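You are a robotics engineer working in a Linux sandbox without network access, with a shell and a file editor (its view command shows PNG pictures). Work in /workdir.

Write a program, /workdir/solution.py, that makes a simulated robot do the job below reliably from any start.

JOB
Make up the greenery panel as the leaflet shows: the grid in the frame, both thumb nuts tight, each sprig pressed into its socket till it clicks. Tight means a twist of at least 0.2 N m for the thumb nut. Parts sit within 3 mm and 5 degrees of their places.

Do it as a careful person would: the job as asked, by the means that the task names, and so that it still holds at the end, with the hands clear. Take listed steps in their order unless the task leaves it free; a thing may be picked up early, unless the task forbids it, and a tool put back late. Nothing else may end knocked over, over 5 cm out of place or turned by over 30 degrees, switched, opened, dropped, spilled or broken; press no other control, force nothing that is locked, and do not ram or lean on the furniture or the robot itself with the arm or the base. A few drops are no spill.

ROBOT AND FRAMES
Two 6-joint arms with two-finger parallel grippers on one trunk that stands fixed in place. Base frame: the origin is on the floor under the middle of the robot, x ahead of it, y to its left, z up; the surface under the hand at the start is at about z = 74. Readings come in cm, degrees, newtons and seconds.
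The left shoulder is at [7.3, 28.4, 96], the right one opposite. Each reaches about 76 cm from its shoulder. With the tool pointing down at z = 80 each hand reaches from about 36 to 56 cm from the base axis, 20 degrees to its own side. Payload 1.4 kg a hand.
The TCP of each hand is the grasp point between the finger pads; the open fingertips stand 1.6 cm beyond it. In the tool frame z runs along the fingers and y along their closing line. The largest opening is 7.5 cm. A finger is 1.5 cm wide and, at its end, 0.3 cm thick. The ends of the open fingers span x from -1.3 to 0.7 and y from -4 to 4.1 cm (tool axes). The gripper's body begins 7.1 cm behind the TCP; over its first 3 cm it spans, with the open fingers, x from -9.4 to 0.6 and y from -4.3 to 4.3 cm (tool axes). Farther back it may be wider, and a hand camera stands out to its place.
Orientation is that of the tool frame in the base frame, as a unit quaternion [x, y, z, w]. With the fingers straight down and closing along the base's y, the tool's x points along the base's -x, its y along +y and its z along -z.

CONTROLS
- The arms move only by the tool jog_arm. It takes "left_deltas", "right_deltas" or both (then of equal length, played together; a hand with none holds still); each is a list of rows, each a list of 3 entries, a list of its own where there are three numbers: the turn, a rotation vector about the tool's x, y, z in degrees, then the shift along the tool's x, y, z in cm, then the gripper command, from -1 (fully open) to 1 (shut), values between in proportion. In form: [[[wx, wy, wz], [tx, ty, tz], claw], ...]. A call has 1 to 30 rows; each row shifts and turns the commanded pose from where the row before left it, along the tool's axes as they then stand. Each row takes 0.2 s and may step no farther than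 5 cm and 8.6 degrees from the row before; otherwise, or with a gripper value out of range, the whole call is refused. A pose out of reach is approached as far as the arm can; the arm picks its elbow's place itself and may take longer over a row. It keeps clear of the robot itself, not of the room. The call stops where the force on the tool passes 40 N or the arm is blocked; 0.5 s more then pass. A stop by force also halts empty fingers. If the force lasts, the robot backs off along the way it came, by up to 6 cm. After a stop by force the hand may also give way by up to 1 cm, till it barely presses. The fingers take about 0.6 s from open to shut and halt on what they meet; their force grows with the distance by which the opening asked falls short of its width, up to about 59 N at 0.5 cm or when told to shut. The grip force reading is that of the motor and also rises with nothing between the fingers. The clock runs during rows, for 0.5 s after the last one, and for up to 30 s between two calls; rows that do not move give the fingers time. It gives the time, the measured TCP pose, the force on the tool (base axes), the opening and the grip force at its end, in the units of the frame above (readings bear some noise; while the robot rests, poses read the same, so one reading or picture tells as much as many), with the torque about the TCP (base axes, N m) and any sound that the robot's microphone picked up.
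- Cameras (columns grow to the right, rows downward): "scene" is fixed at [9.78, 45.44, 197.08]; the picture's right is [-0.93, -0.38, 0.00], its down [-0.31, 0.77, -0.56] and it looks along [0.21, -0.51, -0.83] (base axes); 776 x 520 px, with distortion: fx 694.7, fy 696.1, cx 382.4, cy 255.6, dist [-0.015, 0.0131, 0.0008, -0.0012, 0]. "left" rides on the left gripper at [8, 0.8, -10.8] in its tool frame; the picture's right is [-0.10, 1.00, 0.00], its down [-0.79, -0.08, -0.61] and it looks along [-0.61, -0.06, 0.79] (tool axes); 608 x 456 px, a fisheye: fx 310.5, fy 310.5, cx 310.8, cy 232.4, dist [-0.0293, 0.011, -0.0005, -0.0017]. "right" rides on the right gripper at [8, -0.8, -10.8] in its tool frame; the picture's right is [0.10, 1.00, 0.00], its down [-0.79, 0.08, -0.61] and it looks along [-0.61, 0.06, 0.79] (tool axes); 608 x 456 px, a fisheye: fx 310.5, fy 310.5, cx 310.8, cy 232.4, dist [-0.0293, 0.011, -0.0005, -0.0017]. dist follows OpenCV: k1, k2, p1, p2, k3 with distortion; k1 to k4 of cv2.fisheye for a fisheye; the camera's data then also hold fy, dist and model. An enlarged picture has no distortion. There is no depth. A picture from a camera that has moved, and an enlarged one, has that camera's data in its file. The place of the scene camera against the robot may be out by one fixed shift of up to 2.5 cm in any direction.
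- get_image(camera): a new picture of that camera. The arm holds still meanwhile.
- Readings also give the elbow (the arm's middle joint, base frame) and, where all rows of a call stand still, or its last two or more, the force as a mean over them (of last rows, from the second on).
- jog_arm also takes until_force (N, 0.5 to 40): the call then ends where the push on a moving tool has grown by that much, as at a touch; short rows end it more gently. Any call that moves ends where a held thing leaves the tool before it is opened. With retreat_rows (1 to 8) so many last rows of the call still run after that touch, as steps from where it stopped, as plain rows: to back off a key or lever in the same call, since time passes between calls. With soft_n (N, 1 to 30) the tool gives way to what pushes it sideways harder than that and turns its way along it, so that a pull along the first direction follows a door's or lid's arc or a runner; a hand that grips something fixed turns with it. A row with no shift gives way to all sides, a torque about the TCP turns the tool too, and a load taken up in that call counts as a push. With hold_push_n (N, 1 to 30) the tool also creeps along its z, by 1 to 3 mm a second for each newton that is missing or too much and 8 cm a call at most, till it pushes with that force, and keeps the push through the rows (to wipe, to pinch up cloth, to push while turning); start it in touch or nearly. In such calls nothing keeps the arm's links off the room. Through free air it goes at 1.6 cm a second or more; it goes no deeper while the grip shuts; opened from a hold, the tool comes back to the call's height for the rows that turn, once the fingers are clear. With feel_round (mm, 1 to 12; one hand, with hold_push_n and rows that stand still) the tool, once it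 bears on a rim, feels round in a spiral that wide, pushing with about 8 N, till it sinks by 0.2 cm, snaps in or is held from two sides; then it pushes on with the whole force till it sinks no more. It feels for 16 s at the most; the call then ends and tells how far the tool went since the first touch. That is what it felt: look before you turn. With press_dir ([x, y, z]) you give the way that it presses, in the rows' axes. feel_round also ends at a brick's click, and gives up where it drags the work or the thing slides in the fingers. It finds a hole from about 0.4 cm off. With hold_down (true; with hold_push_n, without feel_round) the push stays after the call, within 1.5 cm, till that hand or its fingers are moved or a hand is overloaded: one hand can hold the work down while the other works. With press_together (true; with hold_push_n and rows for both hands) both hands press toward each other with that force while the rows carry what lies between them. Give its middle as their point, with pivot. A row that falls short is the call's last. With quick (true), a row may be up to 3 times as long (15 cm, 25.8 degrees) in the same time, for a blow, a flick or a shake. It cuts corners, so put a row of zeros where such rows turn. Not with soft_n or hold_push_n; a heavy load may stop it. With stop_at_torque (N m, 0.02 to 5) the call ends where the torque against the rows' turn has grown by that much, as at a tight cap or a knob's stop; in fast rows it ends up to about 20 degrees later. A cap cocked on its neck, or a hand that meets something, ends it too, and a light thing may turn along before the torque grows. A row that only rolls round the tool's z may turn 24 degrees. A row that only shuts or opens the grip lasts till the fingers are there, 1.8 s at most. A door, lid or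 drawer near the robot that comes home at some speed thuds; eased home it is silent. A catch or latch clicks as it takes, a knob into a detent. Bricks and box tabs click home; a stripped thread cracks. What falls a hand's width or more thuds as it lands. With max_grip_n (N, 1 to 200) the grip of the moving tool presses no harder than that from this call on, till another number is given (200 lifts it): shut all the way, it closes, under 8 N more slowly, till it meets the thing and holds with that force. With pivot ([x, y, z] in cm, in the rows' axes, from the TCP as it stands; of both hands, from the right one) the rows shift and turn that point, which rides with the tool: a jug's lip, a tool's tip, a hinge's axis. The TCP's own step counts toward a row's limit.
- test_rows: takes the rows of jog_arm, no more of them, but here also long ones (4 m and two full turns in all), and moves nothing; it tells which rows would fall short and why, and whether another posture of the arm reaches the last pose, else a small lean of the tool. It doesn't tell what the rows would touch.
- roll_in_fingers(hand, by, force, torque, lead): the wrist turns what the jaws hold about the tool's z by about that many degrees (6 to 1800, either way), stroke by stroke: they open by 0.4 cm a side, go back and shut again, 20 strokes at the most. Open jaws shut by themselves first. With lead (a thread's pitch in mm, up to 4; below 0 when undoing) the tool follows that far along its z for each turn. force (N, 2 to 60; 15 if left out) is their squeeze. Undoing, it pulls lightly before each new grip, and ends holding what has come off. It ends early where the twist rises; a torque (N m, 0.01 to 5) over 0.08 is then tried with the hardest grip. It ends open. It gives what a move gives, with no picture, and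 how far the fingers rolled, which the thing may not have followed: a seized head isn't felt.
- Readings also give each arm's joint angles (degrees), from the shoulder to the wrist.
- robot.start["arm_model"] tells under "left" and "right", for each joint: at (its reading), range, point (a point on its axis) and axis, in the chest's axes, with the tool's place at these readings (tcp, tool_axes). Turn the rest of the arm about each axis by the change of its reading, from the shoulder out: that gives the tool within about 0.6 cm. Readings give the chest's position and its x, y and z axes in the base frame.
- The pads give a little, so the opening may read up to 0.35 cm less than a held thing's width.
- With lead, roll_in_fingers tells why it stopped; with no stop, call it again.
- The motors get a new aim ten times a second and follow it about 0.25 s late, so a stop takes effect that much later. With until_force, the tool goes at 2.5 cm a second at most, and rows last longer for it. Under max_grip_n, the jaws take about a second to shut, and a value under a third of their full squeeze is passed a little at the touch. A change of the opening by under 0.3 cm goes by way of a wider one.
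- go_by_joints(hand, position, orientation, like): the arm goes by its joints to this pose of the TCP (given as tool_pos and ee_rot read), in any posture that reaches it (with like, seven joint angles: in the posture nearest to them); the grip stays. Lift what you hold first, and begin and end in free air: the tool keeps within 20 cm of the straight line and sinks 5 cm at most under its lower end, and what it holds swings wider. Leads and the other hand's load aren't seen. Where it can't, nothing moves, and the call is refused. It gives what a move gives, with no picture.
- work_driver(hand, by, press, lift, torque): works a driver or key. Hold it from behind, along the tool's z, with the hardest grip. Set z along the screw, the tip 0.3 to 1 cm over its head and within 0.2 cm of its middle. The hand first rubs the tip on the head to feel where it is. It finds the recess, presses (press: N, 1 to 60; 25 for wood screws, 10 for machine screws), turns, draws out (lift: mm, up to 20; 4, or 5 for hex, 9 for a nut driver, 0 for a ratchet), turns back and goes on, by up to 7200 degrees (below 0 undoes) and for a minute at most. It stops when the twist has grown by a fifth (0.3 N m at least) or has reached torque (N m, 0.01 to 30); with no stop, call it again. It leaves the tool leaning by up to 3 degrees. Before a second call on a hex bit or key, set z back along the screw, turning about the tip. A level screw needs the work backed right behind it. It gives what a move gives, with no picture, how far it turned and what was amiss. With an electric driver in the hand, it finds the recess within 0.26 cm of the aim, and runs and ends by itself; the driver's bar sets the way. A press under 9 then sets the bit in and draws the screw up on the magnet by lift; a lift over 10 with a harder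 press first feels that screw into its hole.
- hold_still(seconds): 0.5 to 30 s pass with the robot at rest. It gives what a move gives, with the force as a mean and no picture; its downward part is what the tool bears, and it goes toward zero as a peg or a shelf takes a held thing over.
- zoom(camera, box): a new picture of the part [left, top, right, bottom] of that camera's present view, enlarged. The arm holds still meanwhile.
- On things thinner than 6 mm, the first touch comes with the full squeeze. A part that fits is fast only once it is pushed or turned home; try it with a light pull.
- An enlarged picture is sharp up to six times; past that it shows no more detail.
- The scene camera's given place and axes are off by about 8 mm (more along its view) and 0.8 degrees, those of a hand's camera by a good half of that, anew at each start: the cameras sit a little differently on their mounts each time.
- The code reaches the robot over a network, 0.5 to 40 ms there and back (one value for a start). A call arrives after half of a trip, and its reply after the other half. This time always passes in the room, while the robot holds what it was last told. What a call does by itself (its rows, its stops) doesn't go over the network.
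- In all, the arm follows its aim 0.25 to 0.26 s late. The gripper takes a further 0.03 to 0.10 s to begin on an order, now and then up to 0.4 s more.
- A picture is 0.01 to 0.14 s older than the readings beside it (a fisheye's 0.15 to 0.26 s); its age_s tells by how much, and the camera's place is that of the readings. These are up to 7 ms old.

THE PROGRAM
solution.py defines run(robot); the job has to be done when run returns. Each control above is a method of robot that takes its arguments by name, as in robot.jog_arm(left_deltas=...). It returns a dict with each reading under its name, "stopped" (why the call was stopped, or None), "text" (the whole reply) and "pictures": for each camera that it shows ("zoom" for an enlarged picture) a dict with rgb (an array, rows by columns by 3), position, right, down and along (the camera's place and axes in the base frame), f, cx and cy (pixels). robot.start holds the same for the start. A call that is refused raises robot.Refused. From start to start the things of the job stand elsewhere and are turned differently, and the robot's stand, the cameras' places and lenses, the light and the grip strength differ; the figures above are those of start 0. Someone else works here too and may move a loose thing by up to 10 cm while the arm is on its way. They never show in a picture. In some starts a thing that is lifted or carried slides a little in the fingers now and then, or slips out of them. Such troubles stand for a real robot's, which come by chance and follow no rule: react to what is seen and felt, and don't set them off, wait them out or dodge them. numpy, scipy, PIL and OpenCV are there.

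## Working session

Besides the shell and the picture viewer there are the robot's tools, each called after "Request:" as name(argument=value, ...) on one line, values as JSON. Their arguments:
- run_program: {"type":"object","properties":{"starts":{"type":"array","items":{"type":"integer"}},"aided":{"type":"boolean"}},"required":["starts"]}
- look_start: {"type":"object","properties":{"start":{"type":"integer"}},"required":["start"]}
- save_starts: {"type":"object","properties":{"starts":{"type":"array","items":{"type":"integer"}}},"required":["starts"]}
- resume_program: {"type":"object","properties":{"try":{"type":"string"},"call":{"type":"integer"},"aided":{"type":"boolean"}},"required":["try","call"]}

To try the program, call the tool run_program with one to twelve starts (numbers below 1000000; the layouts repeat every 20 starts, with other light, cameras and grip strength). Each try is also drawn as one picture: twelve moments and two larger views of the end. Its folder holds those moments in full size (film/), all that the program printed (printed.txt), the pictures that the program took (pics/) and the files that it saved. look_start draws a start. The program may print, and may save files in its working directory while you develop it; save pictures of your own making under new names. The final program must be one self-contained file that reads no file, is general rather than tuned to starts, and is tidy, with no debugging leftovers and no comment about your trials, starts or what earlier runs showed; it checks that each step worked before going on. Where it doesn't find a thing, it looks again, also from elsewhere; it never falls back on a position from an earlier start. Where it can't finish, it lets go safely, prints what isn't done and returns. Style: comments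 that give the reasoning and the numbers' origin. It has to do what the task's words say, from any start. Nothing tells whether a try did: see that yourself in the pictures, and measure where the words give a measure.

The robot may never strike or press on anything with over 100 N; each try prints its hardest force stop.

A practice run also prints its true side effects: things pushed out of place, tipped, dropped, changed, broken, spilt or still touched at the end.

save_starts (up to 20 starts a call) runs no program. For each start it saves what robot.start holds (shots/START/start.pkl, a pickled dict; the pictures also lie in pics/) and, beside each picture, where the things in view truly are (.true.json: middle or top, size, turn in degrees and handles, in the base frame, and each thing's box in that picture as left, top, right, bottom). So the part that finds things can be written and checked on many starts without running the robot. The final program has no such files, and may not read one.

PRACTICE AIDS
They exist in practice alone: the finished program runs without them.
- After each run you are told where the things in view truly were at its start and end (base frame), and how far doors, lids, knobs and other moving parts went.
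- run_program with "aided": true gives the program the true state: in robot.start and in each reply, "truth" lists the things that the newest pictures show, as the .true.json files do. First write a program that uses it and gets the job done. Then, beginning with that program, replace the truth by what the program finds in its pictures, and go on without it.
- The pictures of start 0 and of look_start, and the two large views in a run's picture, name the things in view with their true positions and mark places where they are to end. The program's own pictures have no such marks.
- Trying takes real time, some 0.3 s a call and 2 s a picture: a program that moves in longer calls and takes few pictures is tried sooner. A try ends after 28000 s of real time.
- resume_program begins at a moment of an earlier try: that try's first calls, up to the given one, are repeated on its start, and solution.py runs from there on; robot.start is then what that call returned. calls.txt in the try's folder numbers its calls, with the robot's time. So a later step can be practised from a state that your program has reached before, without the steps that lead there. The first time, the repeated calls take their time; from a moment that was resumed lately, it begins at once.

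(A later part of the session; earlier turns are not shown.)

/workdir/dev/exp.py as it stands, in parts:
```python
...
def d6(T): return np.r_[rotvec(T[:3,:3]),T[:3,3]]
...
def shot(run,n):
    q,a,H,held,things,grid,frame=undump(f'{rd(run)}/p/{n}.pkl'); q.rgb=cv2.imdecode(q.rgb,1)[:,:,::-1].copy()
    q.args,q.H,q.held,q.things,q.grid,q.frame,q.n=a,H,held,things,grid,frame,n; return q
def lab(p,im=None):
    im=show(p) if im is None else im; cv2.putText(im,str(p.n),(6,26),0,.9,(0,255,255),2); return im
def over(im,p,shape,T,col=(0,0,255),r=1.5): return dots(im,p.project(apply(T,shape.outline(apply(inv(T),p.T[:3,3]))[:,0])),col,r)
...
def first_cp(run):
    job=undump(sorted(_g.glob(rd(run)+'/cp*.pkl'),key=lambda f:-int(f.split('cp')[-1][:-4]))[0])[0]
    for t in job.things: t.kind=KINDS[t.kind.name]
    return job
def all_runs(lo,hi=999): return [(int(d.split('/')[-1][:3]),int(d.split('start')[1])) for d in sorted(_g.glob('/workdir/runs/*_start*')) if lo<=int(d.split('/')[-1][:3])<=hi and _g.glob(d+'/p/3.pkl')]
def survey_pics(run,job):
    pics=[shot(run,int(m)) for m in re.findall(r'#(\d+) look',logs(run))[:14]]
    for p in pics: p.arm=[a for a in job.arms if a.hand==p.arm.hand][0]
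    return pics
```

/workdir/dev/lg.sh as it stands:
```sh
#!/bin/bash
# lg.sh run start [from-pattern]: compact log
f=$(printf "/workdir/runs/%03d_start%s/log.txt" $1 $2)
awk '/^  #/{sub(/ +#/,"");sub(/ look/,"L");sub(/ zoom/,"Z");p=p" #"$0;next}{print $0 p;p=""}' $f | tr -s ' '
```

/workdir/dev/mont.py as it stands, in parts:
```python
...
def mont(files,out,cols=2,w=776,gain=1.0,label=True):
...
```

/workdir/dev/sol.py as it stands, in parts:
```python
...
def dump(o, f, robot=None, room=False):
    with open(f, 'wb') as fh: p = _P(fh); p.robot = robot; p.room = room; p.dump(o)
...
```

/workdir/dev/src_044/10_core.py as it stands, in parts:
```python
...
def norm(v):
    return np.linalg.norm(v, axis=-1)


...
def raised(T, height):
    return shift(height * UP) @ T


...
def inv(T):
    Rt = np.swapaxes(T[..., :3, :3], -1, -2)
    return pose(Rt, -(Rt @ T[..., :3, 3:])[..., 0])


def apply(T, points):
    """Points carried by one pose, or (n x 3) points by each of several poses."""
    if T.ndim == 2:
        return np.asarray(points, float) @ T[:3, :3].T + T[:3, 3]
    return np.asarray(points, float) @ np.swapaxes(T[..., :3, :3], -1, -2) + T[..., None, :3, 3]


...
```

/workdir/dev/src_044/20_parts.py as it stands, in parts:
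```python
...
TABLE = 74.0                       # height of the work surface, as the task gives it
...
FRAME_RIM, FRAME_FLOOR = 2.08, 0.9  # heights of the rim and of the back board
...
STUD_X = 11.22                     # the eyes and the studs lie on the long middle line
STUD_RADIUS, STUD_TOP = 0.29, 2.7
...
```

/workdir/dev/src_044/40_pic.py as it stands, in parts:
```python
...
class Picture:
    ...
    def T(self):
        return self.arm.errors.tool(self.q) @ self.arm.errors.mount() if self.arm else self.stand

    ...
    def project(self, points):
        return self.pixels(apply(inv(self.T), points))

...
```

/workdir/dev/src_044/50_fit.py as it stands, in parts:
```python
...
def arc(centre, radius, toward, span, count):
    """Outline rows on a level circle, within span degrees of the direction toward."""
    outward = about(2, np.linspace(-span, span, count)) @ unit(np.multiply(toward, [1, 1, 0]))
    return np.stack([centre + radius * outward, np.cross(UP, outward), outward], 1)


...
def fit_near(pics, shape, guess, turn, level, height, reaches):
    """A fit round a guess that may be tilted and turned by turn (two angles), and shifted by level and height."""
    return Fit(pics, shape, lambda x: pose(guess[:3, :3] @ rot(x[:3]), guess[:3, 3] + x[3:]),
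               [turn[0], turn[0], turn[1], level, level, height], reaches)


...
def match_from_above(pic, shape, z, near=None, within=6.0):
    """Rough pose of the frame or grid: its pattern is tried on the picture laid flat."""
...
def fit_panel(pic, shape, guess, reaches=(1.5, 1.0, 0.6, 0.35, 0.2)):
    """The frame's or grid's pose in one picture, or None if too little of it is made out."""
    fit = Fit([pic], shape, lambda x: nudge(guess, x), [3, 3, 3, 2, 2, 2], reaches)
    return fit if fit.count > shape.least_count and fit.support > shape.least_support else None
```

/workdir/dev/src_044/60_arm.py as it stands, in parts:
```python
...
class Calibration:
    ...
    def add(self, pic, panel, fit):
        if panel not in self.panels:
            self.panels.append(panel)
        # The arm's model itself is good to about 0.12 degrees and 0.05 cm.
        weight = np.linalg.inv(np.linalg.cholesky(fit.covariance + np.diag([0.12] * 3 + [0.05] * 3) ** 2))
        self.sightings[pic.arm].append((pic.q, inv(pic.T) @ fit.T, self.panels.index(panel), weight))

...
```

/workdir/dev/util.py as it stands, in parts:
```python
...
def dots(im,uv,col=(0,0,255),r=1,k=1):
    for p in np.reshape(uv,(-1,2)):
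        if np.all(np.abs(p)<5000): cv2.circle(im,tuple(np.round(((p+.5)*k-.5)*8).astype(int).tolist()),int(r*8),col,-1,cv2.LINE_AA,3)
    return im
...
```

```bash
cd /workdir/dev; grep -n "match_from_above" ../src/*.py; grep -n "PITCH\b.*=\|ROW.*=" ../src/20_parts.py; cat > t32.py <<'E'
from exp import *
import sys,time
part=int(sys.argv[1]); out=[]
seen=set()
for run in all_runs(36)[::-1]:
    if run[1] in seen: continue
    seen.add(run[1])
    if run[1]%2!=part: continue
    try: job=first_cp(run); pics=survey_pics(run,job)
    except Exception as e: print(run,e); continue
    final={a:a.errors.values.copy() for a in job.arms}
    rows=[]
    for shape,panel in ((Grid,job.grid),(Frame,job.frame)):
        for p in pics:
            p.arm.errors.values=final[p.arm]; Tf=p.T
            p.arm.errors.values=final[p.arm]*0
            f=fit_panel(p,shape,match_from_above(p,shape,TABLE))
            if f:
                off=norm((Tf@inv(p.T)@f.T)[:3,3]-panel.T[:3,3])
                rows.append((shape.__name__,p.arm.hand,p.n,f.count,f.support,off,f.T[:3,3]))
    n2={a.hand:len(s) for a,s in job.calibration.sightings.items()}
    print(run,n2,' '.join(f'{r[0][0]}{r[1][0]}{r[2]}:{r[3]}/{r[4]:.2f}'+(f'!{r[5]:.1f}' if r[5]>2.5 else '') for r in rows if r[1]=='left' or r[5]>2.5),flush=True)
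    out.append((run,rows))
    pickle.dump(out,open(f'/tmp/t32_{part}.pkl','wb'))
E
(OMP_NUM_THREADS=1 python3 t32.py 0 > /tmp/t32_0.txt 2>&1 &) ; (OMP_NUM_THREADS=1 python3 t32.py 1 > /tmp/t32_1.txt 2>&1 &); cd ..; dev/lg.sh 44 125 | grep -v "^ turned" | cut -c1-150 | head -230
```

```text
../src/50_fit.py:327:def match_from_above(pic, shape, z, near=None, within=6.0):
../src/80_cell.py:63:        fits = [(pic, fit_panel(pic, shape, match_from_above(pic, shape, TABLE))) for pic in pics]
../src/90_job.py:100:                guesses = [near] + [match_from_above(pic, Grid, TABLE + z) for z in (0, FRAME_RIM)]
12:PITCH, ROW = 6.8, 5.89             # the sockets form equilateral triangles
== finding the parts 0.0 0.0
heads thumb nut [0.97 0.91 0.54 0.54] #3L #6L #9L #12L #15L #18L #21L #24L #27L #30L #33L #36L #39L #42L
heads white sprig [0.95 0.52 0.49]
heads yellow sprig [0.98 0.95 0.94 0.91 0.52 0.49]
heads purple sprig [0.99 0.99 0.52 0.51]
heads boxwood sprig [0.99 0.98 0.95 0.93]
checkpoint 15 call 42
== the grid in the frame 20.0 40.8
eyes [29.49 7.71 0.04 29.98 14.72 0.1 ] #46L
study 0.94 [-0.21 -0.05 -0.16 0.19 -0.17 0.11] #49L
study 0.75 [-0.3 0.14 0.21 0.18 -0.07 0.09] #52L
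study 0.8 [-0.01 -0.34 -0.09 -0.02 -0.13 0.04] #56L
study 0.82 [ 0.65 0.36 0.21 -0.22 0.24 -0.11] #60L
held 433 0.87 [ 0.05 -0.1 0.07 -0.01 0.06 0.09] #64L #67L #72L
held 422 0.72 [-0. 0.03 0. -0. 0. -0. ] #75Z #76Z #77L
studs 63 0.56 [ 0. 0. -0. 0.02 -0.07 0. ]
settled [ 0.08 -0.02 -0.07] [0.01 0.03 2.13]
held 414 0.69 [ 0.01 0.01 -0.01 -0. -0. 0. ] #82Z #83Z #84L
studs 101 0.9 [ 0. 0. 0. -0.02 0. 0. ]
settled [0.06 0.08 0.03] [-0.01 -0. 2.08]
left [ 0.03 -0.03 -0.03] [-3.3, -2.0, 1.1] stopped in row 2 (right hand): the force on the tool changed by as much as was asked; the commanded pose no
eyes [11.24 0.05 0.95 11.2 0.05 0.93] #93L
checkpoint 14 call 93
== thumb nut 1 20.0 130.6
study 0.67 [ 0.28 -0.02 -0.16 -0.13 -0.02 -0.04] #96L #99L #103L #106L
study 0.68 [-0.26 0.07 0.04 0.09 -0.07 -0.02]
study 0.67 [-0.15 -0.12 0.03 0.05 -0.02 0.01]
study 0.7 [-0.21 -0.03 0.22 0.2 0.07 -0. ]
located thumb nut [ 25.98 -12.85 75.48] [0. 0. 1.] 0.93 #109L #110Z #113L #114Z
plan 0.0 right [ 0.21 -0. 0.98]
take 0.98 [ 0.01 0.03 -0.03] #118Z
take 0.91 [-0.08 -0.02 -0.07] #120Z
gap 2.4 [ 0.05 -0.02 0.8 ]
 inhand 35 0.92 [-0.02 0.56 0. 0. 0.02 -0.03] #125Z
 STOP 126 stopped in row 15 (right hand): the held thing left the tool; the commanded pose is now the measured one
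TROUBLE what the right hand held has slipped out
== thumb nut 1 20.0 183.9
study 0.76 [-0.13 -0.06 0.33 0.12 0.09 0.06] #132L #135L #139L #143L
study 0.71 [-0.1 0.23 -0.14 0.01 -0.08 -0.04]
study 0.71 [-0.12 0.12 -0.35 -0.12 -0.11 -0.02]
study 0.68 [ 0.04 0.16 -0.11 -0.18 -0.07 -0. ]
plan 0.05 right [ 0.21 -0. 0.98] #146L #147Z #150L #151Z #154L #155Z #159L #160Z #168L #171L #174L #177L #180L #183L #186L #193L #196L #199L #202L #20
located thumb nut [26.1 -4.29 74.84] [0. 0. 1.] 0.65 #214L #215Z #219L #220Z
plan 3.4 right [ 0. -0. 1.]
take 0.95 [-0.09 0.11 -0.08] #225Z
take 0.93 [0.11 0.03 0.02] #228Z
gap 2.4 [ 0.04 -0.02 1.03]
 inhand 21 0.81 [-0. -0.95 0. -0.03 0.02 0.01] #231Z
 inhand 22 0.81 [ 0.01 -0.79 0. -0.01 0. 0.03] #235Z
 grid 245 0.65 [ 0.03 0.06 -0.08 0.03 -0.1 0.01] #236L
 sunk [ 0.14 -0.1 -0.86] [-1.9, -0.8, 7.6]
TROUBLE the nut went down beside its stud
lay 0.1 [36. 9. 75.4] [-0. -0. 1.]
FELT [-0.1 -0.07 0.05] [1.4, 0.8, -0.2] False
== thumb nut 1 273.9 367.8
study 0.68 [-0.03 -0.11 0.13 0.04 0.02 0.01] #268L #271L #274L #277L
study 0.65 [ 0.27 0.19 -0.15 -0.21 0.03 -0. ]
study 0.7 [-0.05 -0. 0.25 0.11 0.04 0.03]
study 0.69 [-0.05 0.21 0.21 0.05 -0.02 -0.02]
located thumb nut [24.22 3.09 75.52] [0. 0. 1.] 0.92 #280L #281Z #285L #286Z
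plan 0.0 right [ 0.21 -0. 0.98]
take 0.0 [0. 0. 0.] #290Z
MOVED [24.22 3.09 75.52] [28.72 11.59 75.4 ] #294L #295Z #298L #299Z
plan 0.05 right [ 0.21 -0. 0.98]
located thumb nut [29.27 11.55 75.52] [0. 0. 1.] 0.73 #302L #303Z #307L #308Z
plan 0.0 right [ 0.21 -0. 0.98]
take 0.94 [-0.2 0.13 -0.09] #313Z
take 0.93 [-0.12 0.05 -0.09] #315Z
gap 2.35 [ 0.12 -0.11 0.83]
 inhand 32 0.86 [-0.01 -0.69 0. -0.09 0.01 -0.04] #319Z
 inhand 32 0.86 [-0. 1.02 0. -0.01 0. -0.01] #322Z
 grid 235 0.6 [ 0.01 -0.02 0.11 -0.08 0.1 -0.04] #323L
 sunk [-0.01 0.01 -0.59] [-0.9, -1.4, 9.5]
started 0 [-1.2, -2.0, 9.7] [-0.06 -0.02 -0.59]
stroke 27 [-0.16 0.13 -0.98]
twist [0, 0.03, 0.04, 0.25, 0.29, 0.34, 0.37, 0.39, 0.42]
checkpoint 13 call 399
== thumb nut 2 273.9 638.1
study 0.65 [ 0.04 0.16 -0.04 0.07 0.04 0.03] #403L #407L #410L #413L
study 0.67 [-0.06 -0.1 -0.1 -0.07 -0.01 -0.05]
study 0.68 [0.06 0.07 0.25 0.07 0.03 0.04]
study 0.69 [-0.07 -0.07 -0.08 -0.15 0.01 -0.09]
located thumb nut [36.15 8.85 74.55] [ 0.01 0.01 -1. ] 0.91 #416L #417Z #420L #421Z #424L #425Z #429L #430Z
plan 23.13 right [ 0.5 -0. -0.87]
take 0.89 [-0.16 0.11 0.06] #435Z
take 0.82 [0.02 0.03 0.07] #438Z
gap 2.35 [-0.21 0.01 1.12]
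 inhand 28 0.68 [ 0.05 -0.54 0. 0.08 -0.03 -0.05] #441Z
 inhand 19 0.51 [ 0. -0.61 0. -0.05 0.03 0.18]
 inhand 24 0.89 [-0.02 11.66 0. -0.18 0.06 0.23]
 inhand 24 0.69 [-0.07 5.51 0. -0.04 0.04 0.01]
 inhand 29 0.71 [ 0.04 0.52 0. 0.16 -0.04 -0.16]
 inhand 23 0.74 [-0.11 -7.6 0. -0.02 0.05 0.12]
 inhand 19 0.7 [ 0.01 7.79 0. -0.17 0.04 0.24]
 inhand 19 0.47 [ 0.01 -2.21 0. -0.09 0.03 0.09]
 OTHER 24 0.89 17.8
lay 21.35 [32. 9. 75.38] [-0.72 0.6 -0.34]
FELT [ 0.01 0.04 -0.06] [-0.2, -1.1, 0.5] False
located thumb nut [32.64 8.46 75.27] [0. 0. 1.] 0.67 #459L #460Z #464L #465Z
plan 0.39 right [ 0.21 -0. 0.98]
take 0.88 [0.07 0.04 0.04] #469Z
take 0.79 [-0.15 0.12 -0.03] #471Z
gap 2.26 [0.14 0.03 0.78]
 inhand 29 0.85 [-0.01 -4.45 0. -0.09 0.03 -0.07] #475Z
 inhand 21 0.62 [-0. -0.65 0. -0. -0. 0.02] #478Z
 inhand 32 0.8 [ 0.05 7.66 0. 0.06 -0.02 0.23]
 inhand 31 0.76 [ 0.09 -6.01 0. 0.04 0.01 0.28]
 inhand 12 0.5 [-0.01 1.3 0. 0.01 0. 0.01]
 inhand 21 0.62 [ 0. -0.69 0. -0.01 -0. 0.05]
 inhand 21 0.51 [-0.02 -4.75 0. -0.06 0.01 0.25]
 inhand 15 0.36 [ -0.04 -13.97 0. 0.01 0.01 0.09]
 inhand 25 0.53 [ -0.01 -10.73 0. -0.14 -0.01 -0.15]
 OTHER 32 0.8 36.69
 grid 289 0.67 [-0.07 0.01 0.24 -0.05 0.11 0.02] #479L
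 NOTE 482 right hand out of reach, approached as far as the arm can: row 2 (row 2: joint 4 at its end (1 is at the shoulder); short by 0.4 cm and 1.0 
 NOTE 483 right hand out of reach, approached as far as the arm can: row 1 (row 1: joint 4 at its end (1 is at the shoulder); short by 0.3 cm and 1.0 
 NOTE 486 right hand out of reach, approached as far as the arm can: row 1 (row 1: joint 4 at its end (1 is at the shoulder); short by 0.4 cm and 1.0 
 sunk [-0.05 0.2 0.03] [-8.6, -0.6, 7.0]
 NOTE 492 right hand out of reach, approached as far as the arm can: row 2 (row 2: joint 4 at its end (1 is at the shoulder); short by 0.0 cm and 0.0 
 felt [-0.7 0.32 -0.49] [9.9, -1.9, 4.4]
started 0 [9.4, -1.8, 4.1] [-0.79 0.34 -0.47]
stroke 27 [-0.08 0.19 -0.98]
TROUBLE the nut is not on its stud
== thumb nut 2 273.9 787.3
study 0.66 [ 0.1 0.11 -0.27 -0. 0.02 -0.03] #504L #508L #511L #514L
study 0.68 [-0.15 0.11 0.07 0.04 0.03 -0.07]
study 0.65 [0.08 0.04 0.24 0.03 0.06 0.04]
study 0.69 [-0.2 -0.02 0.06 -0.12 -0.04 -0.06]
MOVED [ 43.56 -25.26 77.12] [ 40.06 -24.76 76.3 ] #517L #518Z #521L #522Z
plan 2.64 right [ 0.21 -0. 0.98]
located thumb nut [ 40.04 -24.97 75.43] [0. 0. 1.] 0.79 #525L #526Z #530L #531Z #534L #535Z #538L #539Z
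plan 7.13 right [ 0.21 -0. 0.98]
take 0.83 [-0.07 0.17 0.01] #543Z
FELT [-0.03 -0.12 0.25] [0.6, 1.2, 12.8] False
take 0.78 [-0.03 0.05 -0.02] #546Z
FELT [-0.02 -0.1 0.19] [-2.1, -1.0, 14.2] False
gap 2.38 [0.09 0.39 1. ]
 inhand 24 0.63 [ 0. -2.79 0. 0.03 0.03 0.07] #550Z
 inhand 20 0.45 [0.04 4.55 0. 0.18 0. 0.1 ]
 inhand 15 0.58 [-0.02 3.94 0. 0.12 0.02 -0.06]
 inhand 17 0.63 [-0.04 1.33 0. 0.04 0.05 0.03]
 inhand 31 0.82 [-0.02 -4.4 0. -0.01 0.04 0.15]
 inhand 25 0.64 [ -0.03 -14.26 0. -0.01 0.03 0.17]
 inhand 23 0.44 [-0.02 4.22 0. -0.12 0.04 -0.09]
 inhand 24 0.44 [-0.1 -5.06 0. -0.12 0.07 -0.06]
 OTHER 31 0.82 1.61
 inhand 24 0.73 [-0. -0.77 0. -0.06 0. 0.01] #553Z
 grid 349 0.61 [ 0.05 0.04 0.19 -0.04 0.06 -0.03] #554L
 sunk [ 0. 0.01 -0.85] [0.3, 0.9, 0.4]
TROUBLE the nut went down beside its stud
lay 0.15 [36. 9. 75.4] [ 0. -0. 1.]
FELT [-0.02 0.06 -0.09] [-0.1, 0.4, 0.8] False
== thumb nut 2 273.9 892.1
study 0.65 [-0.07 -0.13 0.17 0.13 0.03 0.06] #586L #589L #592L #595L
study 0.65 [ 0.22 0.15 -0.11 -0.2 0.02 0.01]
study 0.65 [ 0.02 -0.05 0.04 0.01 -0.01 0.05]
study 0.73 [-0.02 -0.02 -0.2 -0.14 -0.05 -0.07]
located thumb nut [35.97 8.86 74.61] [0. 0. 1.] 0.91 #598L #599Z #602L #603Z
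plan 6.23 right [ 0. -0. 1.]
take 0.93 [-0.16 0.17 -0.04] #607Z
take 0.91 [-0.03 0.01 -0.01] #609Z
gap 2.28 [0.05 0.01 1.14]
 inhand 21 0.84 [-0. -0.48 0. -0.04 0.02 -0.05] #612Z
 inhand 22 0.88 [ 0.01 -0.58 0. 0.01 0. -0.02] #615Z
 grid 162 0.54 [-0.03 0.03 -0.08 0.09 -0.09 -0.05] #616L
 sunk [ 0.02 -0.01 -0.85] [-3.8, -0.5, 1.9]
TROUBLE the nut went down beside its stud
lay 0.09 [36. 9. 75.4] [-0. 0. 1.]
FELT [ 0.01 -0.06 0.05] [1.5, 1.8, -0.8] False
== thumb nut 2 273.9 974.6
study 0.65 [-0.03 -0.08 0.14 0.08 0. 0.03] #647L #650L #653L #656L
study 0.65 [ 0.12 0.16 -0.19 -0.15 -0.02 0.02]
study 0.68 [ 0. -0.06 0.15 0.06 0.04 0.01]
study 0.69 [-0.18 0.23 0.11 0.03 -0.03 -0.04]
located thumb nut [35.95 9.03 74.54] [0. 0. 1.] 0.68 #659L #660Z #664L #665Z #668L #669Z #672L #673Z
plan 7.25 right [ 0. -0. 1.]
take 0.95 [ 0.13 -0.08 0.04] #677Z
take 0.89 [-0.01 0.03 0.04] #682Z
gap 2.26 [0.07 0.07 1.17]
 inhand 19 0.79 [-0.01 -0.14 0. -0.04 0.02 -0.07] #685Z
 inhand 26 1.04 [ 0.01 -0.71 0. 0.06 -0.01 0.05] #688Z
 grid 163 0.54 [-0.02 0.04 -0.06 0.07 -0.09 -0.03] #689L
 sunk [ 0. 0.02 -0.88] [0.3, 0.9, 4.8]
TROUBLE the nut went down beside its stud
lay 0.09 [36. 9. 75.4] [ 0. -0. 1.]
FELT [-0.19 -0.04 -0.11] [-2.3, -2.4, -0.3] False
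== thumb nut 2 273.9 1073.7
study 0.65 [-0.06 -0.14 -0.03 0.06 0.01 0.03] #720L #723L #726L #729L
study 0.66 [ 0.12 0.08 -0.08 -0.18 -0.02 0.04]
study 0.71 [-0.11 0.03 0.16 0.04 0.03 0.05]
study 0.68 [-0.17 0.19 0.21 0.01 -0.06 -0.03]
located thumb nut [36.15 8.96 74.81] [0. 0. 1.] 0.64 #732L #733Z #737L #738Z
plan 3.66 right [ 0. -0. 1.]
take 0.95 [-0.2 0.17 -0.09] #742Z
take 0.95 [-0.14 0.07 -0.07] #744Z
gap 2.26 [0.06 0.07 1.2 ]
 inhand 19 0.76 [ 0. -0.88 0. -0.15 0.02 -0.07] #752Z
 inhand 20 0.8 [ 0. -0.72 0. 0.01 -0. -0.02] #755Z
 grid 158 0.54 [-0.02 0.04 -0.13 0.1 -0.13 -0.03] #756L
 sunk [ 0.06 -0.03 -0.87] [1.3, 2.5, 9.0]
TROUBLE the nut went down beside its stud
lay 0.1 [36. 9. 75.4] [ 0. -0. 1.]
FELT [0.04 0.08 0.07] [1.2, 0.3, 0.6] False
== thumb nut 2 273.9 1161.4
study 0.66 [-0.01 -0.04 0.04 0.02 0.01 0.02] #789L #792L #795L #798L
study 0.66 [ 0.01 0.11 -0.24 -0.13 -0.07 0.03]
study 0.7 [-0.11 -0.08 0.2 0.08 0.03 0.04]
study 0.69 [-0.1 0.26 0.01 -0. -0.01 -0.02]
located thumb nut [36.13 8.85 74.53] [0. 0. 1.] 0.85 #801L #802Z #806L #807Z
plan 7.42 right [ 0. -0. 1.]
take 0.95 [-0.03 0.04 0. ] #811Z
take 0.96 [-0.02 -0.01 -0.01] #813Z
gap 2.26 [-0.02 -0.09 1.2 ]
 inhand 18 0.75 [-0. -0.3 0. -0.03 0.02 -0.01] #816Z
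 inhand 20 0.83 [-0.01 -0.22 0. 0. 0. -0.01] #819Z
 grid 159 0.53 [-0.01 0.03 -0.03 0.06 -0.1 -0.03] #820L
 sunk [ 0.02 0.01 -0.89] [-0.5, 0.2, 1.1]
TROUBLE the nut went down beside its stud
lay 0.09 [36. 9. 75.4] [-0. -0. 1.]
FELT [-0.03 -0.09 -0.04] [-0.5, 0.4, 0.6] False
== drawing back 273.9 1244.9
```

```bash
cd /workdir/dev; cat v.py | head -20; cat ../src/20_parts.py; python3 v.py 44 125 5 320 110 114 125 215 220 231 235 417 421 441 460 465 475 478 526 531 550 553 599 603
```

```text
# v.py run start cols width n...
from exp import *
a=list(map(int,sys.argv[1:])); mont([lab(shot(a[:2],n)) for n in a[4:]],'/workdir/view/a.png',a[2],a[3])
# ---------------------------------------------------------------------------
# The parts. Sizes were measured in enlarged pictures; each origin is the
# middle of the part's underside, with x along its long side.
# ---------------------------------------------------------------------------

TABLE = 74.0                       # height of the work surface, as the task gives it

FRAME_OUTER = (14.5, 9.78)         # half length and half width
FRAME_INNER = (13.0, 8.26)
FRAME_RIM, FRAME_FLOOR = 2.08, 0.9  # heights of the rim and of the back board

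PITCH, ROW = 6.8, 5.89             # the sockets form equilateral triangles
GRID_BORDER = (12.6, 7.9)          # middle lines of the outer bars
BAR = 0.31                         # width and height of a bar
SOCKET_RADIUS, SOCKET_TOP = 0.65, 1.77
STUD_X = 11.22                     # the eyes and the studs lie on the long middle line
STUD_RADIUS, STUD_TOP = 0.29, 2.7
EYE_RADIUS, EYE_TOP = 0.85, 0.8
NECK_RADIUS = 0.76                 # of a nut
STEM_RADIUS, STEM_LENGTH = 0.28, 1.2
COLLAR_RADIUS, COLLAR_LENGTH = 0.63, 1.0
SPRIG_HEIGHT = 3.85                # from the stem's tip to the middle of the head
SPRIG_REST = 57                    # its tilt when it lies on its head and the stem's tip
FLATNESS = np.array([1, 1, 0.83])  # a head is a flattened ball

# Nuts and sprigs have their origin in the middle of the head and z pointing away from the foot.
# Each kind: its colour, how many there are, the head's radius, and its middle over the foot.
Kind = namedtuple("Kind", "name colour count radius height")
NUT = Kind("thumb nut", "yellow", 2, 1.25, 1.4)
WHITE = Kind("white sprig", "white", 1, 2.17, SPRIG_HEIGHT)
YELLOW = Kind("yellow sprig", "yellow", 4, 2.35, SPRIG_HEIGHT)
PURPLE = Kind("purple sprig", "purple", 2, 2.17, SPRIG_HEIGHT)
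BOXWOOD = Kind("boxwood sprig", "boxwood", 4, 2.25, SPRIG_HEIGHT)

# The leaflet's steps 4 to 7 with the sockets of its view from above. The pattern is the
# same after half a turn, so it does not matter which way round the grid lies.
PLANTING = {
    WHITE: [(0, 0)],
    YELLOW: [(PITCH, 0), (-PITCH, 0), (PITCH / 2, ROW), (-PITCH / 2, -ROW)],
    PURPLE: [(-PITCH / 2, ROW), (PITCH / 2, -ROW)],
    BOXWOOD: [(1.5 * PITCH, ROW), (1.5 * PITCH, -ROW), (-1.5 * PITCH, ROW), (-1.5 * PITCH, -ROW)],
}
SOCKETS = np.array([socket for sockets in PLANTING.values() for socket in sockets], float)
```

View /workdir/view/a.png

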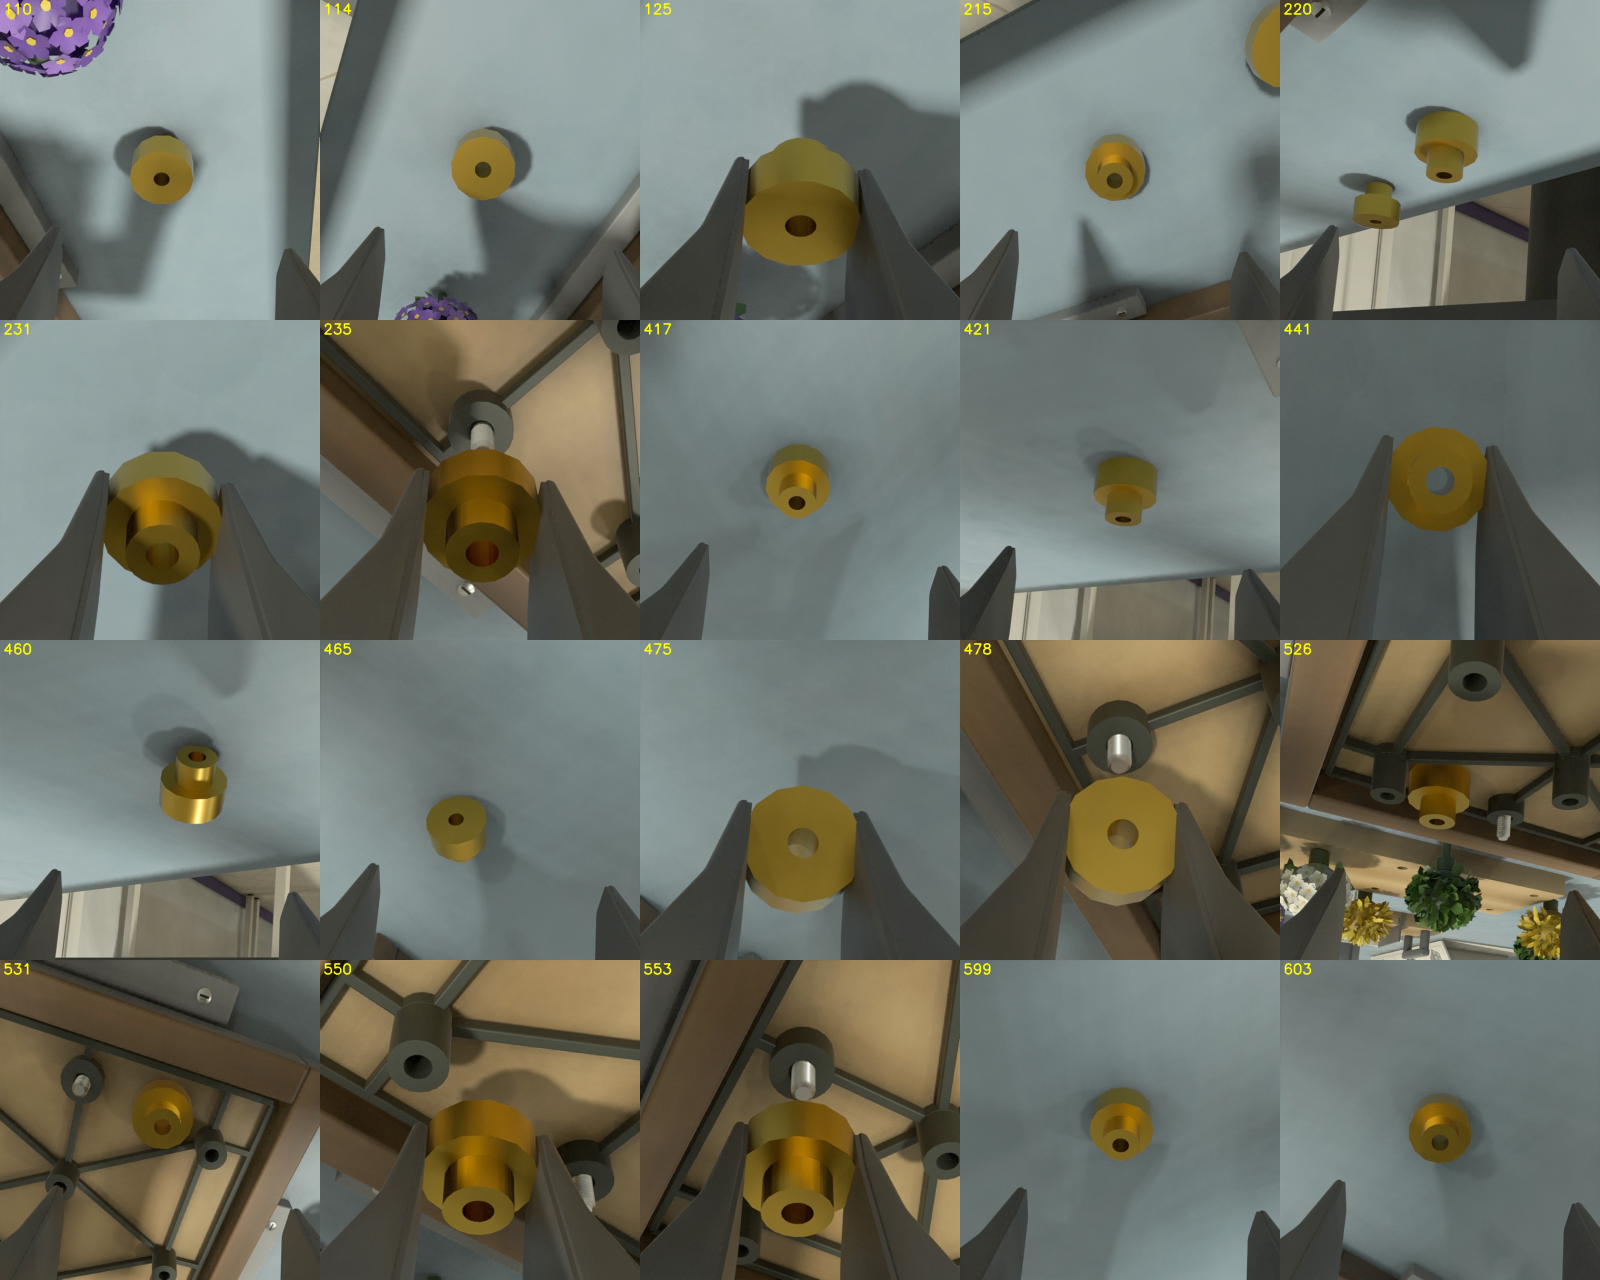

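```bash
cd /workdir; dev/lg.sh 44 124 | awk '/== thumb nut 1/{f=1} /== thumb nut 2/{f=0} f' | grep -v "^ turned" | awk '!/^ inhand/ || /#/' | cut -c1-130 | head -90
```

```text
== thumb nut 1 120.2 41.2
study 0.63 [-0.36 -0.07 -0.01 -0.06 0.01 0.01] #95L #98L #101L #104L
study 0.66 [-0.09 0.19 -0.07 0.02 0.06 -0.02]
study 0.76 [-0.19 0.13 -0.18 0.1 -0.17 0.09]
study 0.7 [-0.15 0.04 -0.08 -0.01 -0.05 0.01]
located thumb nut [28.38 3.87 75.54] [0. 0. 1.] 0.91 #107L #108Z #111L #112Z
plan 0.0 left [ 0.21 -0. 0.98]
take 1.0 [ 0. -0.02 -0.07] #117Z
take 0.94 [-0.01 -0.05 -0.11] #119Z
gap 2.26 [ 0.12 -0. 0.92]
 inhand 27 0.75 [-0.01 -2.15 0. -0.13 0.01 -0.03] #122Z
 inhand 26 0.72 [ 0.01 -0.34 0. -0. -0. 0.02] #125Z
 grid 183 0.48 [-0.08 0.15 0.21 0.08 0.11 -0.1 ] #126L
 sunk [ 0.01 0.02 -0.03] [3.5, -0.8, 10.9]
 felt [ 0.09 0.13 -0.03] [-3.1, 2.2, 3.9]
 RIM -0.03
 inhand 27 0.75 [ 0. 0.15 0. 0.01 0. -0.04] #137Z
 grid 168 0.48 [-0.03 0.11 0.12 0.08 0.11 -0.05] #138L
 sunk [-0.02 0.09 -0.02] [2.8, -2.3, 5.9]
 felt [ 0.04 0.22 -0.09] [-2.6, 2.0, 3.7]
 RIM -0.02
 inhand 31 0.86 [ 0.01 1.9 0. 0.01 0. -0.06] #151Z
 grid 156 0.47 [-0.03 0.16 -0. -0.03 0.02 -0.01] #152L
 sunk [-0.12 -0.06 -0.19] [-5.0, 2.4, 6.4]
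 felt [-0.02 0.04 -0.17] [-2.6, 1.8, 5.6]
 RIM -0.19
 inhand 31 0.86 [ 0.01 -0.39 0. -0. -0. 0.03] #168Z
 grid 172 0.49 [-0.05 0.06 0.03 -0.02 0. -0.01] #169L
 sunk [-0.02 0.04 -0.06] [2.6, -1.1, 8.1]
 felt [ 0.14 0.25 -0.12] [-3.1, 1.2, 6.0]
 RIM -0.06
 inhand 32 0.89 [ 0.01 -0.56 0. 0.01 0. -0.02] #182Z
 grid 168 0.49 [-0.06 0.1 0.11 0.09 0.12 -0.02] #183L
 sunk [-0.09 0. -0.19] [-1.9, 2.9, 9.2]
 felt [ 0.15 0.18 -0.12] [-3.0, 2.3, 3.2]
 RIM -0.19
TROUBLE the thumb nut does not go into place
lay 0.18 [36. 15. 75.4] [ 0. -0. 1.]
FELT [ 0.02 0.05 -0.02] [0.2, -0.4, -0.3] False
== thumb nut 1 312.2 41.2
study 0.67 [-0.19 0.09 -0.23 0.17 -0.09 -0.01] #215L #218L #221L #224L
study 0.69 [-0.2 -0.12 0.15 -0.04 -0.02 0.01]
study 0.76 [-0.22 -0.04 0.14 -0.15 0.14 0.07]
study 0.67 [-0.14 0.1 0.05 -0.04 -0.01 0. ]
located thumb nut [ 29.08 -15.66 75.35] [0. 0. 1.] 0.93 #227L #228Z #231L #232Z
plan 0.23 left [ 0.21 -0. 0.98]
take 0.95 [-0.19 -0.1 0. ] #237Z
take 0.85 [-0.02 0.15 -0.09] #239Z
gap 2.36 [0.18 0.04 0.81]
 inhand 32 0.89 [-0. 0.28 0. -0.12 0. -0.09] #243Z
 inhand 34 0.89 [-0.04 -0.5 0. 0.02 -0. -0.01] #246Z
 grid 229 0.5 [-0.07 -0.01 0.01 -0.05 0.08 -0.06] #247L
 sunk [-0.03 0.04 -0.03] [2.6, -1.1, 6.5]
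 felt [ 0.02 0.2 -0.1 ] [-3.5, 2.1, 3.3]
 RIM -0.03
 inhand 30 0.83 [-0.01 -1.88 0. -0.08 0.01 -0.08] #261Z
 grid 201 0.47 [-0.02 0.07 0.15 0.07 0.12 -0.03] #262L
 sunk [-0.09 0.06 -0.1 ] [-2.4, 2.5, 7.1]
 felt [ 0. 0.22 -0.11] [-3.1, 1.9, 5.1]
 RIM -0.1
 inhand 29 0.81 [-0.01 -0.5 0. 0.01 0. -0.02] #275Z
 grid 204 0.49 [-0.02 0.05 0.21 0.15 0.17 -0.04] #276L
 sunk [ 0. 0.08 -0.12] [-3.6, 2.5, 8.0]
 felt [ 0.11 0.17 -0.08] [-0.6, -0.5, 3.7]
 RIM -0.12
 inhand 28 0.78 [ 0.01 -0.24 0. 0. 0. 0.02] #292Z
 grid 198 0.48 [-0.02 0.06 0.19 0.11 0.14 -0.02] #293L
 sunk [-0.03 0.02 -0.12] [-2.2, 1.0, 7.9]
 felt [ 0.1 0.2 -0.09] [-2.0, 1.8, 4.5]
 RIM -0.12
 inhand 28 0.78 [ 0. -0.3 0. -0. -0. 0.01] #308Z
 grid 188 0.46 [-0.02 0.08 0.28 0.17 0.18 -0.02] #309L
 sunk [-0.03 0.06 -0.09] [-3.1, 2.7, 6.0]
 felt [ 0.1 0.23 -0.12] [-1.8, 1.0, 6.9]
 RIM -0.09
TROUBLE the thumb nut does not go into place
lay 0.6 [46. 17. 75.4] [-0. 0. 1.]
FELT [0.02 0.1 0.03] [-1.2, 0.1, -0.1] False
== thumb nut 1 506.0 41.2
study 0.68 [-0.15 0.09 0.04 -0.12 0.12 -0.03] #339L #342L #345L #348L
study 0.68 [-0.2 0.04 0.12 0.1 -0.12 0.01]
study 0.74 [-0.12 0.03 -0.09 -0.04 0.03 0.06]
study 0.67 [-0.19 0.03 0.09 -0.01 -0.07 -0.01]
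located thumb nut [35.99 14.87 75.42] [0. 0. 1.] 0.88 #351L #352Z #355L #356Z
plan 0.03 left [ 0.21 -0. 0.98]
take 0.94 [-0.01 0.04 -0.04] #360Z
take 0.94 [ 0.04 -0. -0.03] #363Z
gap 2.39 [0.12 0.01 0.84]
 inhand 33 0.89 [-0. 0.19 0. -0.07 0.01 0. ] #366Z
 inhand 33 0.85 [ 0.02 0.19 0. -0.01 0. 0.01] #369Z
```

```bash
cd /workdir/dev; ../dev/lg.sh 44 124 2>/dev/null | awk '/#369Z/{f=1} /== thumb nut 2/{f=0} f' | head -8; cat > t33.py <<'E'
from exp import *
run=(44,124); ims=[]
for n in (125,137,151,182,246,261,308,369):
    z=shot(run,n); l=shot(run,n+1)
    fit=fit_near([l,z],Grid,z.grid.T,(0.15,0.3),0.2,0.06,(0.5,0.3,0.2,0.12))
    im=lab(z); over(im,z,Grid,fit.T,(0,255,0),1); over(im,z,Studs,raised(fit.T,-FRAME_FLOOR),(255,0,255),1); over(im,z,Nut,l.arm.T@l.H)
    x=STUD_X*np.sign(apply(inv(fit.T),z.arm.T[:3,3])[0])
    dots(im,z.project(apply(fit.T,arc([x,0,STUD_TOP-FRAME_FLOOR],STUD_RADIUS,(1,0,0),170,20)[:,0])),(255,0,0),1)
    ims.append(im); print(n,d6(z.arm.T),z.arm.q)
mont(ims,'/workdir/view/a.png',4,450)
E
python3 t33.py
```

```text
 inhand 33 0.85 [ 0.02 0.19 0. -0.01 0. 0.01] #369Z
 grid 316 0.58 [-0.03 0.13 -0.16 -0.14 -0.05 -0.12] #370L
 sunk [-0.01 0.02 -0.03] [-2.8, 1.1, 6.8]
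 felt [-0.06 -0.14 -0.42] [4.0, -1.0, 6.8]
started 13 [0.4, 1.8, 3.6] [-0.15 -0.09 -0.47]
stroke 27 [ 0.08 0.19 -0.98]
 turned 208 [-3.8, 2.4, -0.2] 0.05 2.26 False
 turned 416 [-2.5, 2.2, 1.2] 0.03 2.41 False
125 [111.37 131.52 -10.27  44.86   2.42  80.11] [ 34.81  55.82  62.55  58.92  82.28 -40.84]
137 [112.01 131.36  -9.37  45.02   2.91  79.67] [ 34.47  55.95  63.37  58.26  82.84 -41.63]
151 [112.08 130.65  -9.99  44.85   3.09  79.46] [ 34.27  54.95  65.75  56.49  82.33 -42.11]
182 [112.21 129.23 -11.07  44.94   3.07  79.41] [ 33.95  54.23  67.2   54.98  81.43 -42.99]
246 [ 83.81 146.57  -8.14  44.85   2.66  80.15] [ 34.12  52.57  68.74  51.41  85.2  -20.5 ]
261 [ 84.15 147.17  -8.18  44.86   2.71  79.24] [ 34.06  53.99  68.22  51.21  85.11 -20.59]
308 [ 86.93 148.82  -7.09  45.02   2.88  79.22] [ 34.03  57.25  62.04  57.01  85.55 -21.83]
369 [ 57.45 158.41  -6.57  45.04   2.51  80.08] [33.57 53.41 67.36 51.32 88.2  -1.68]
```

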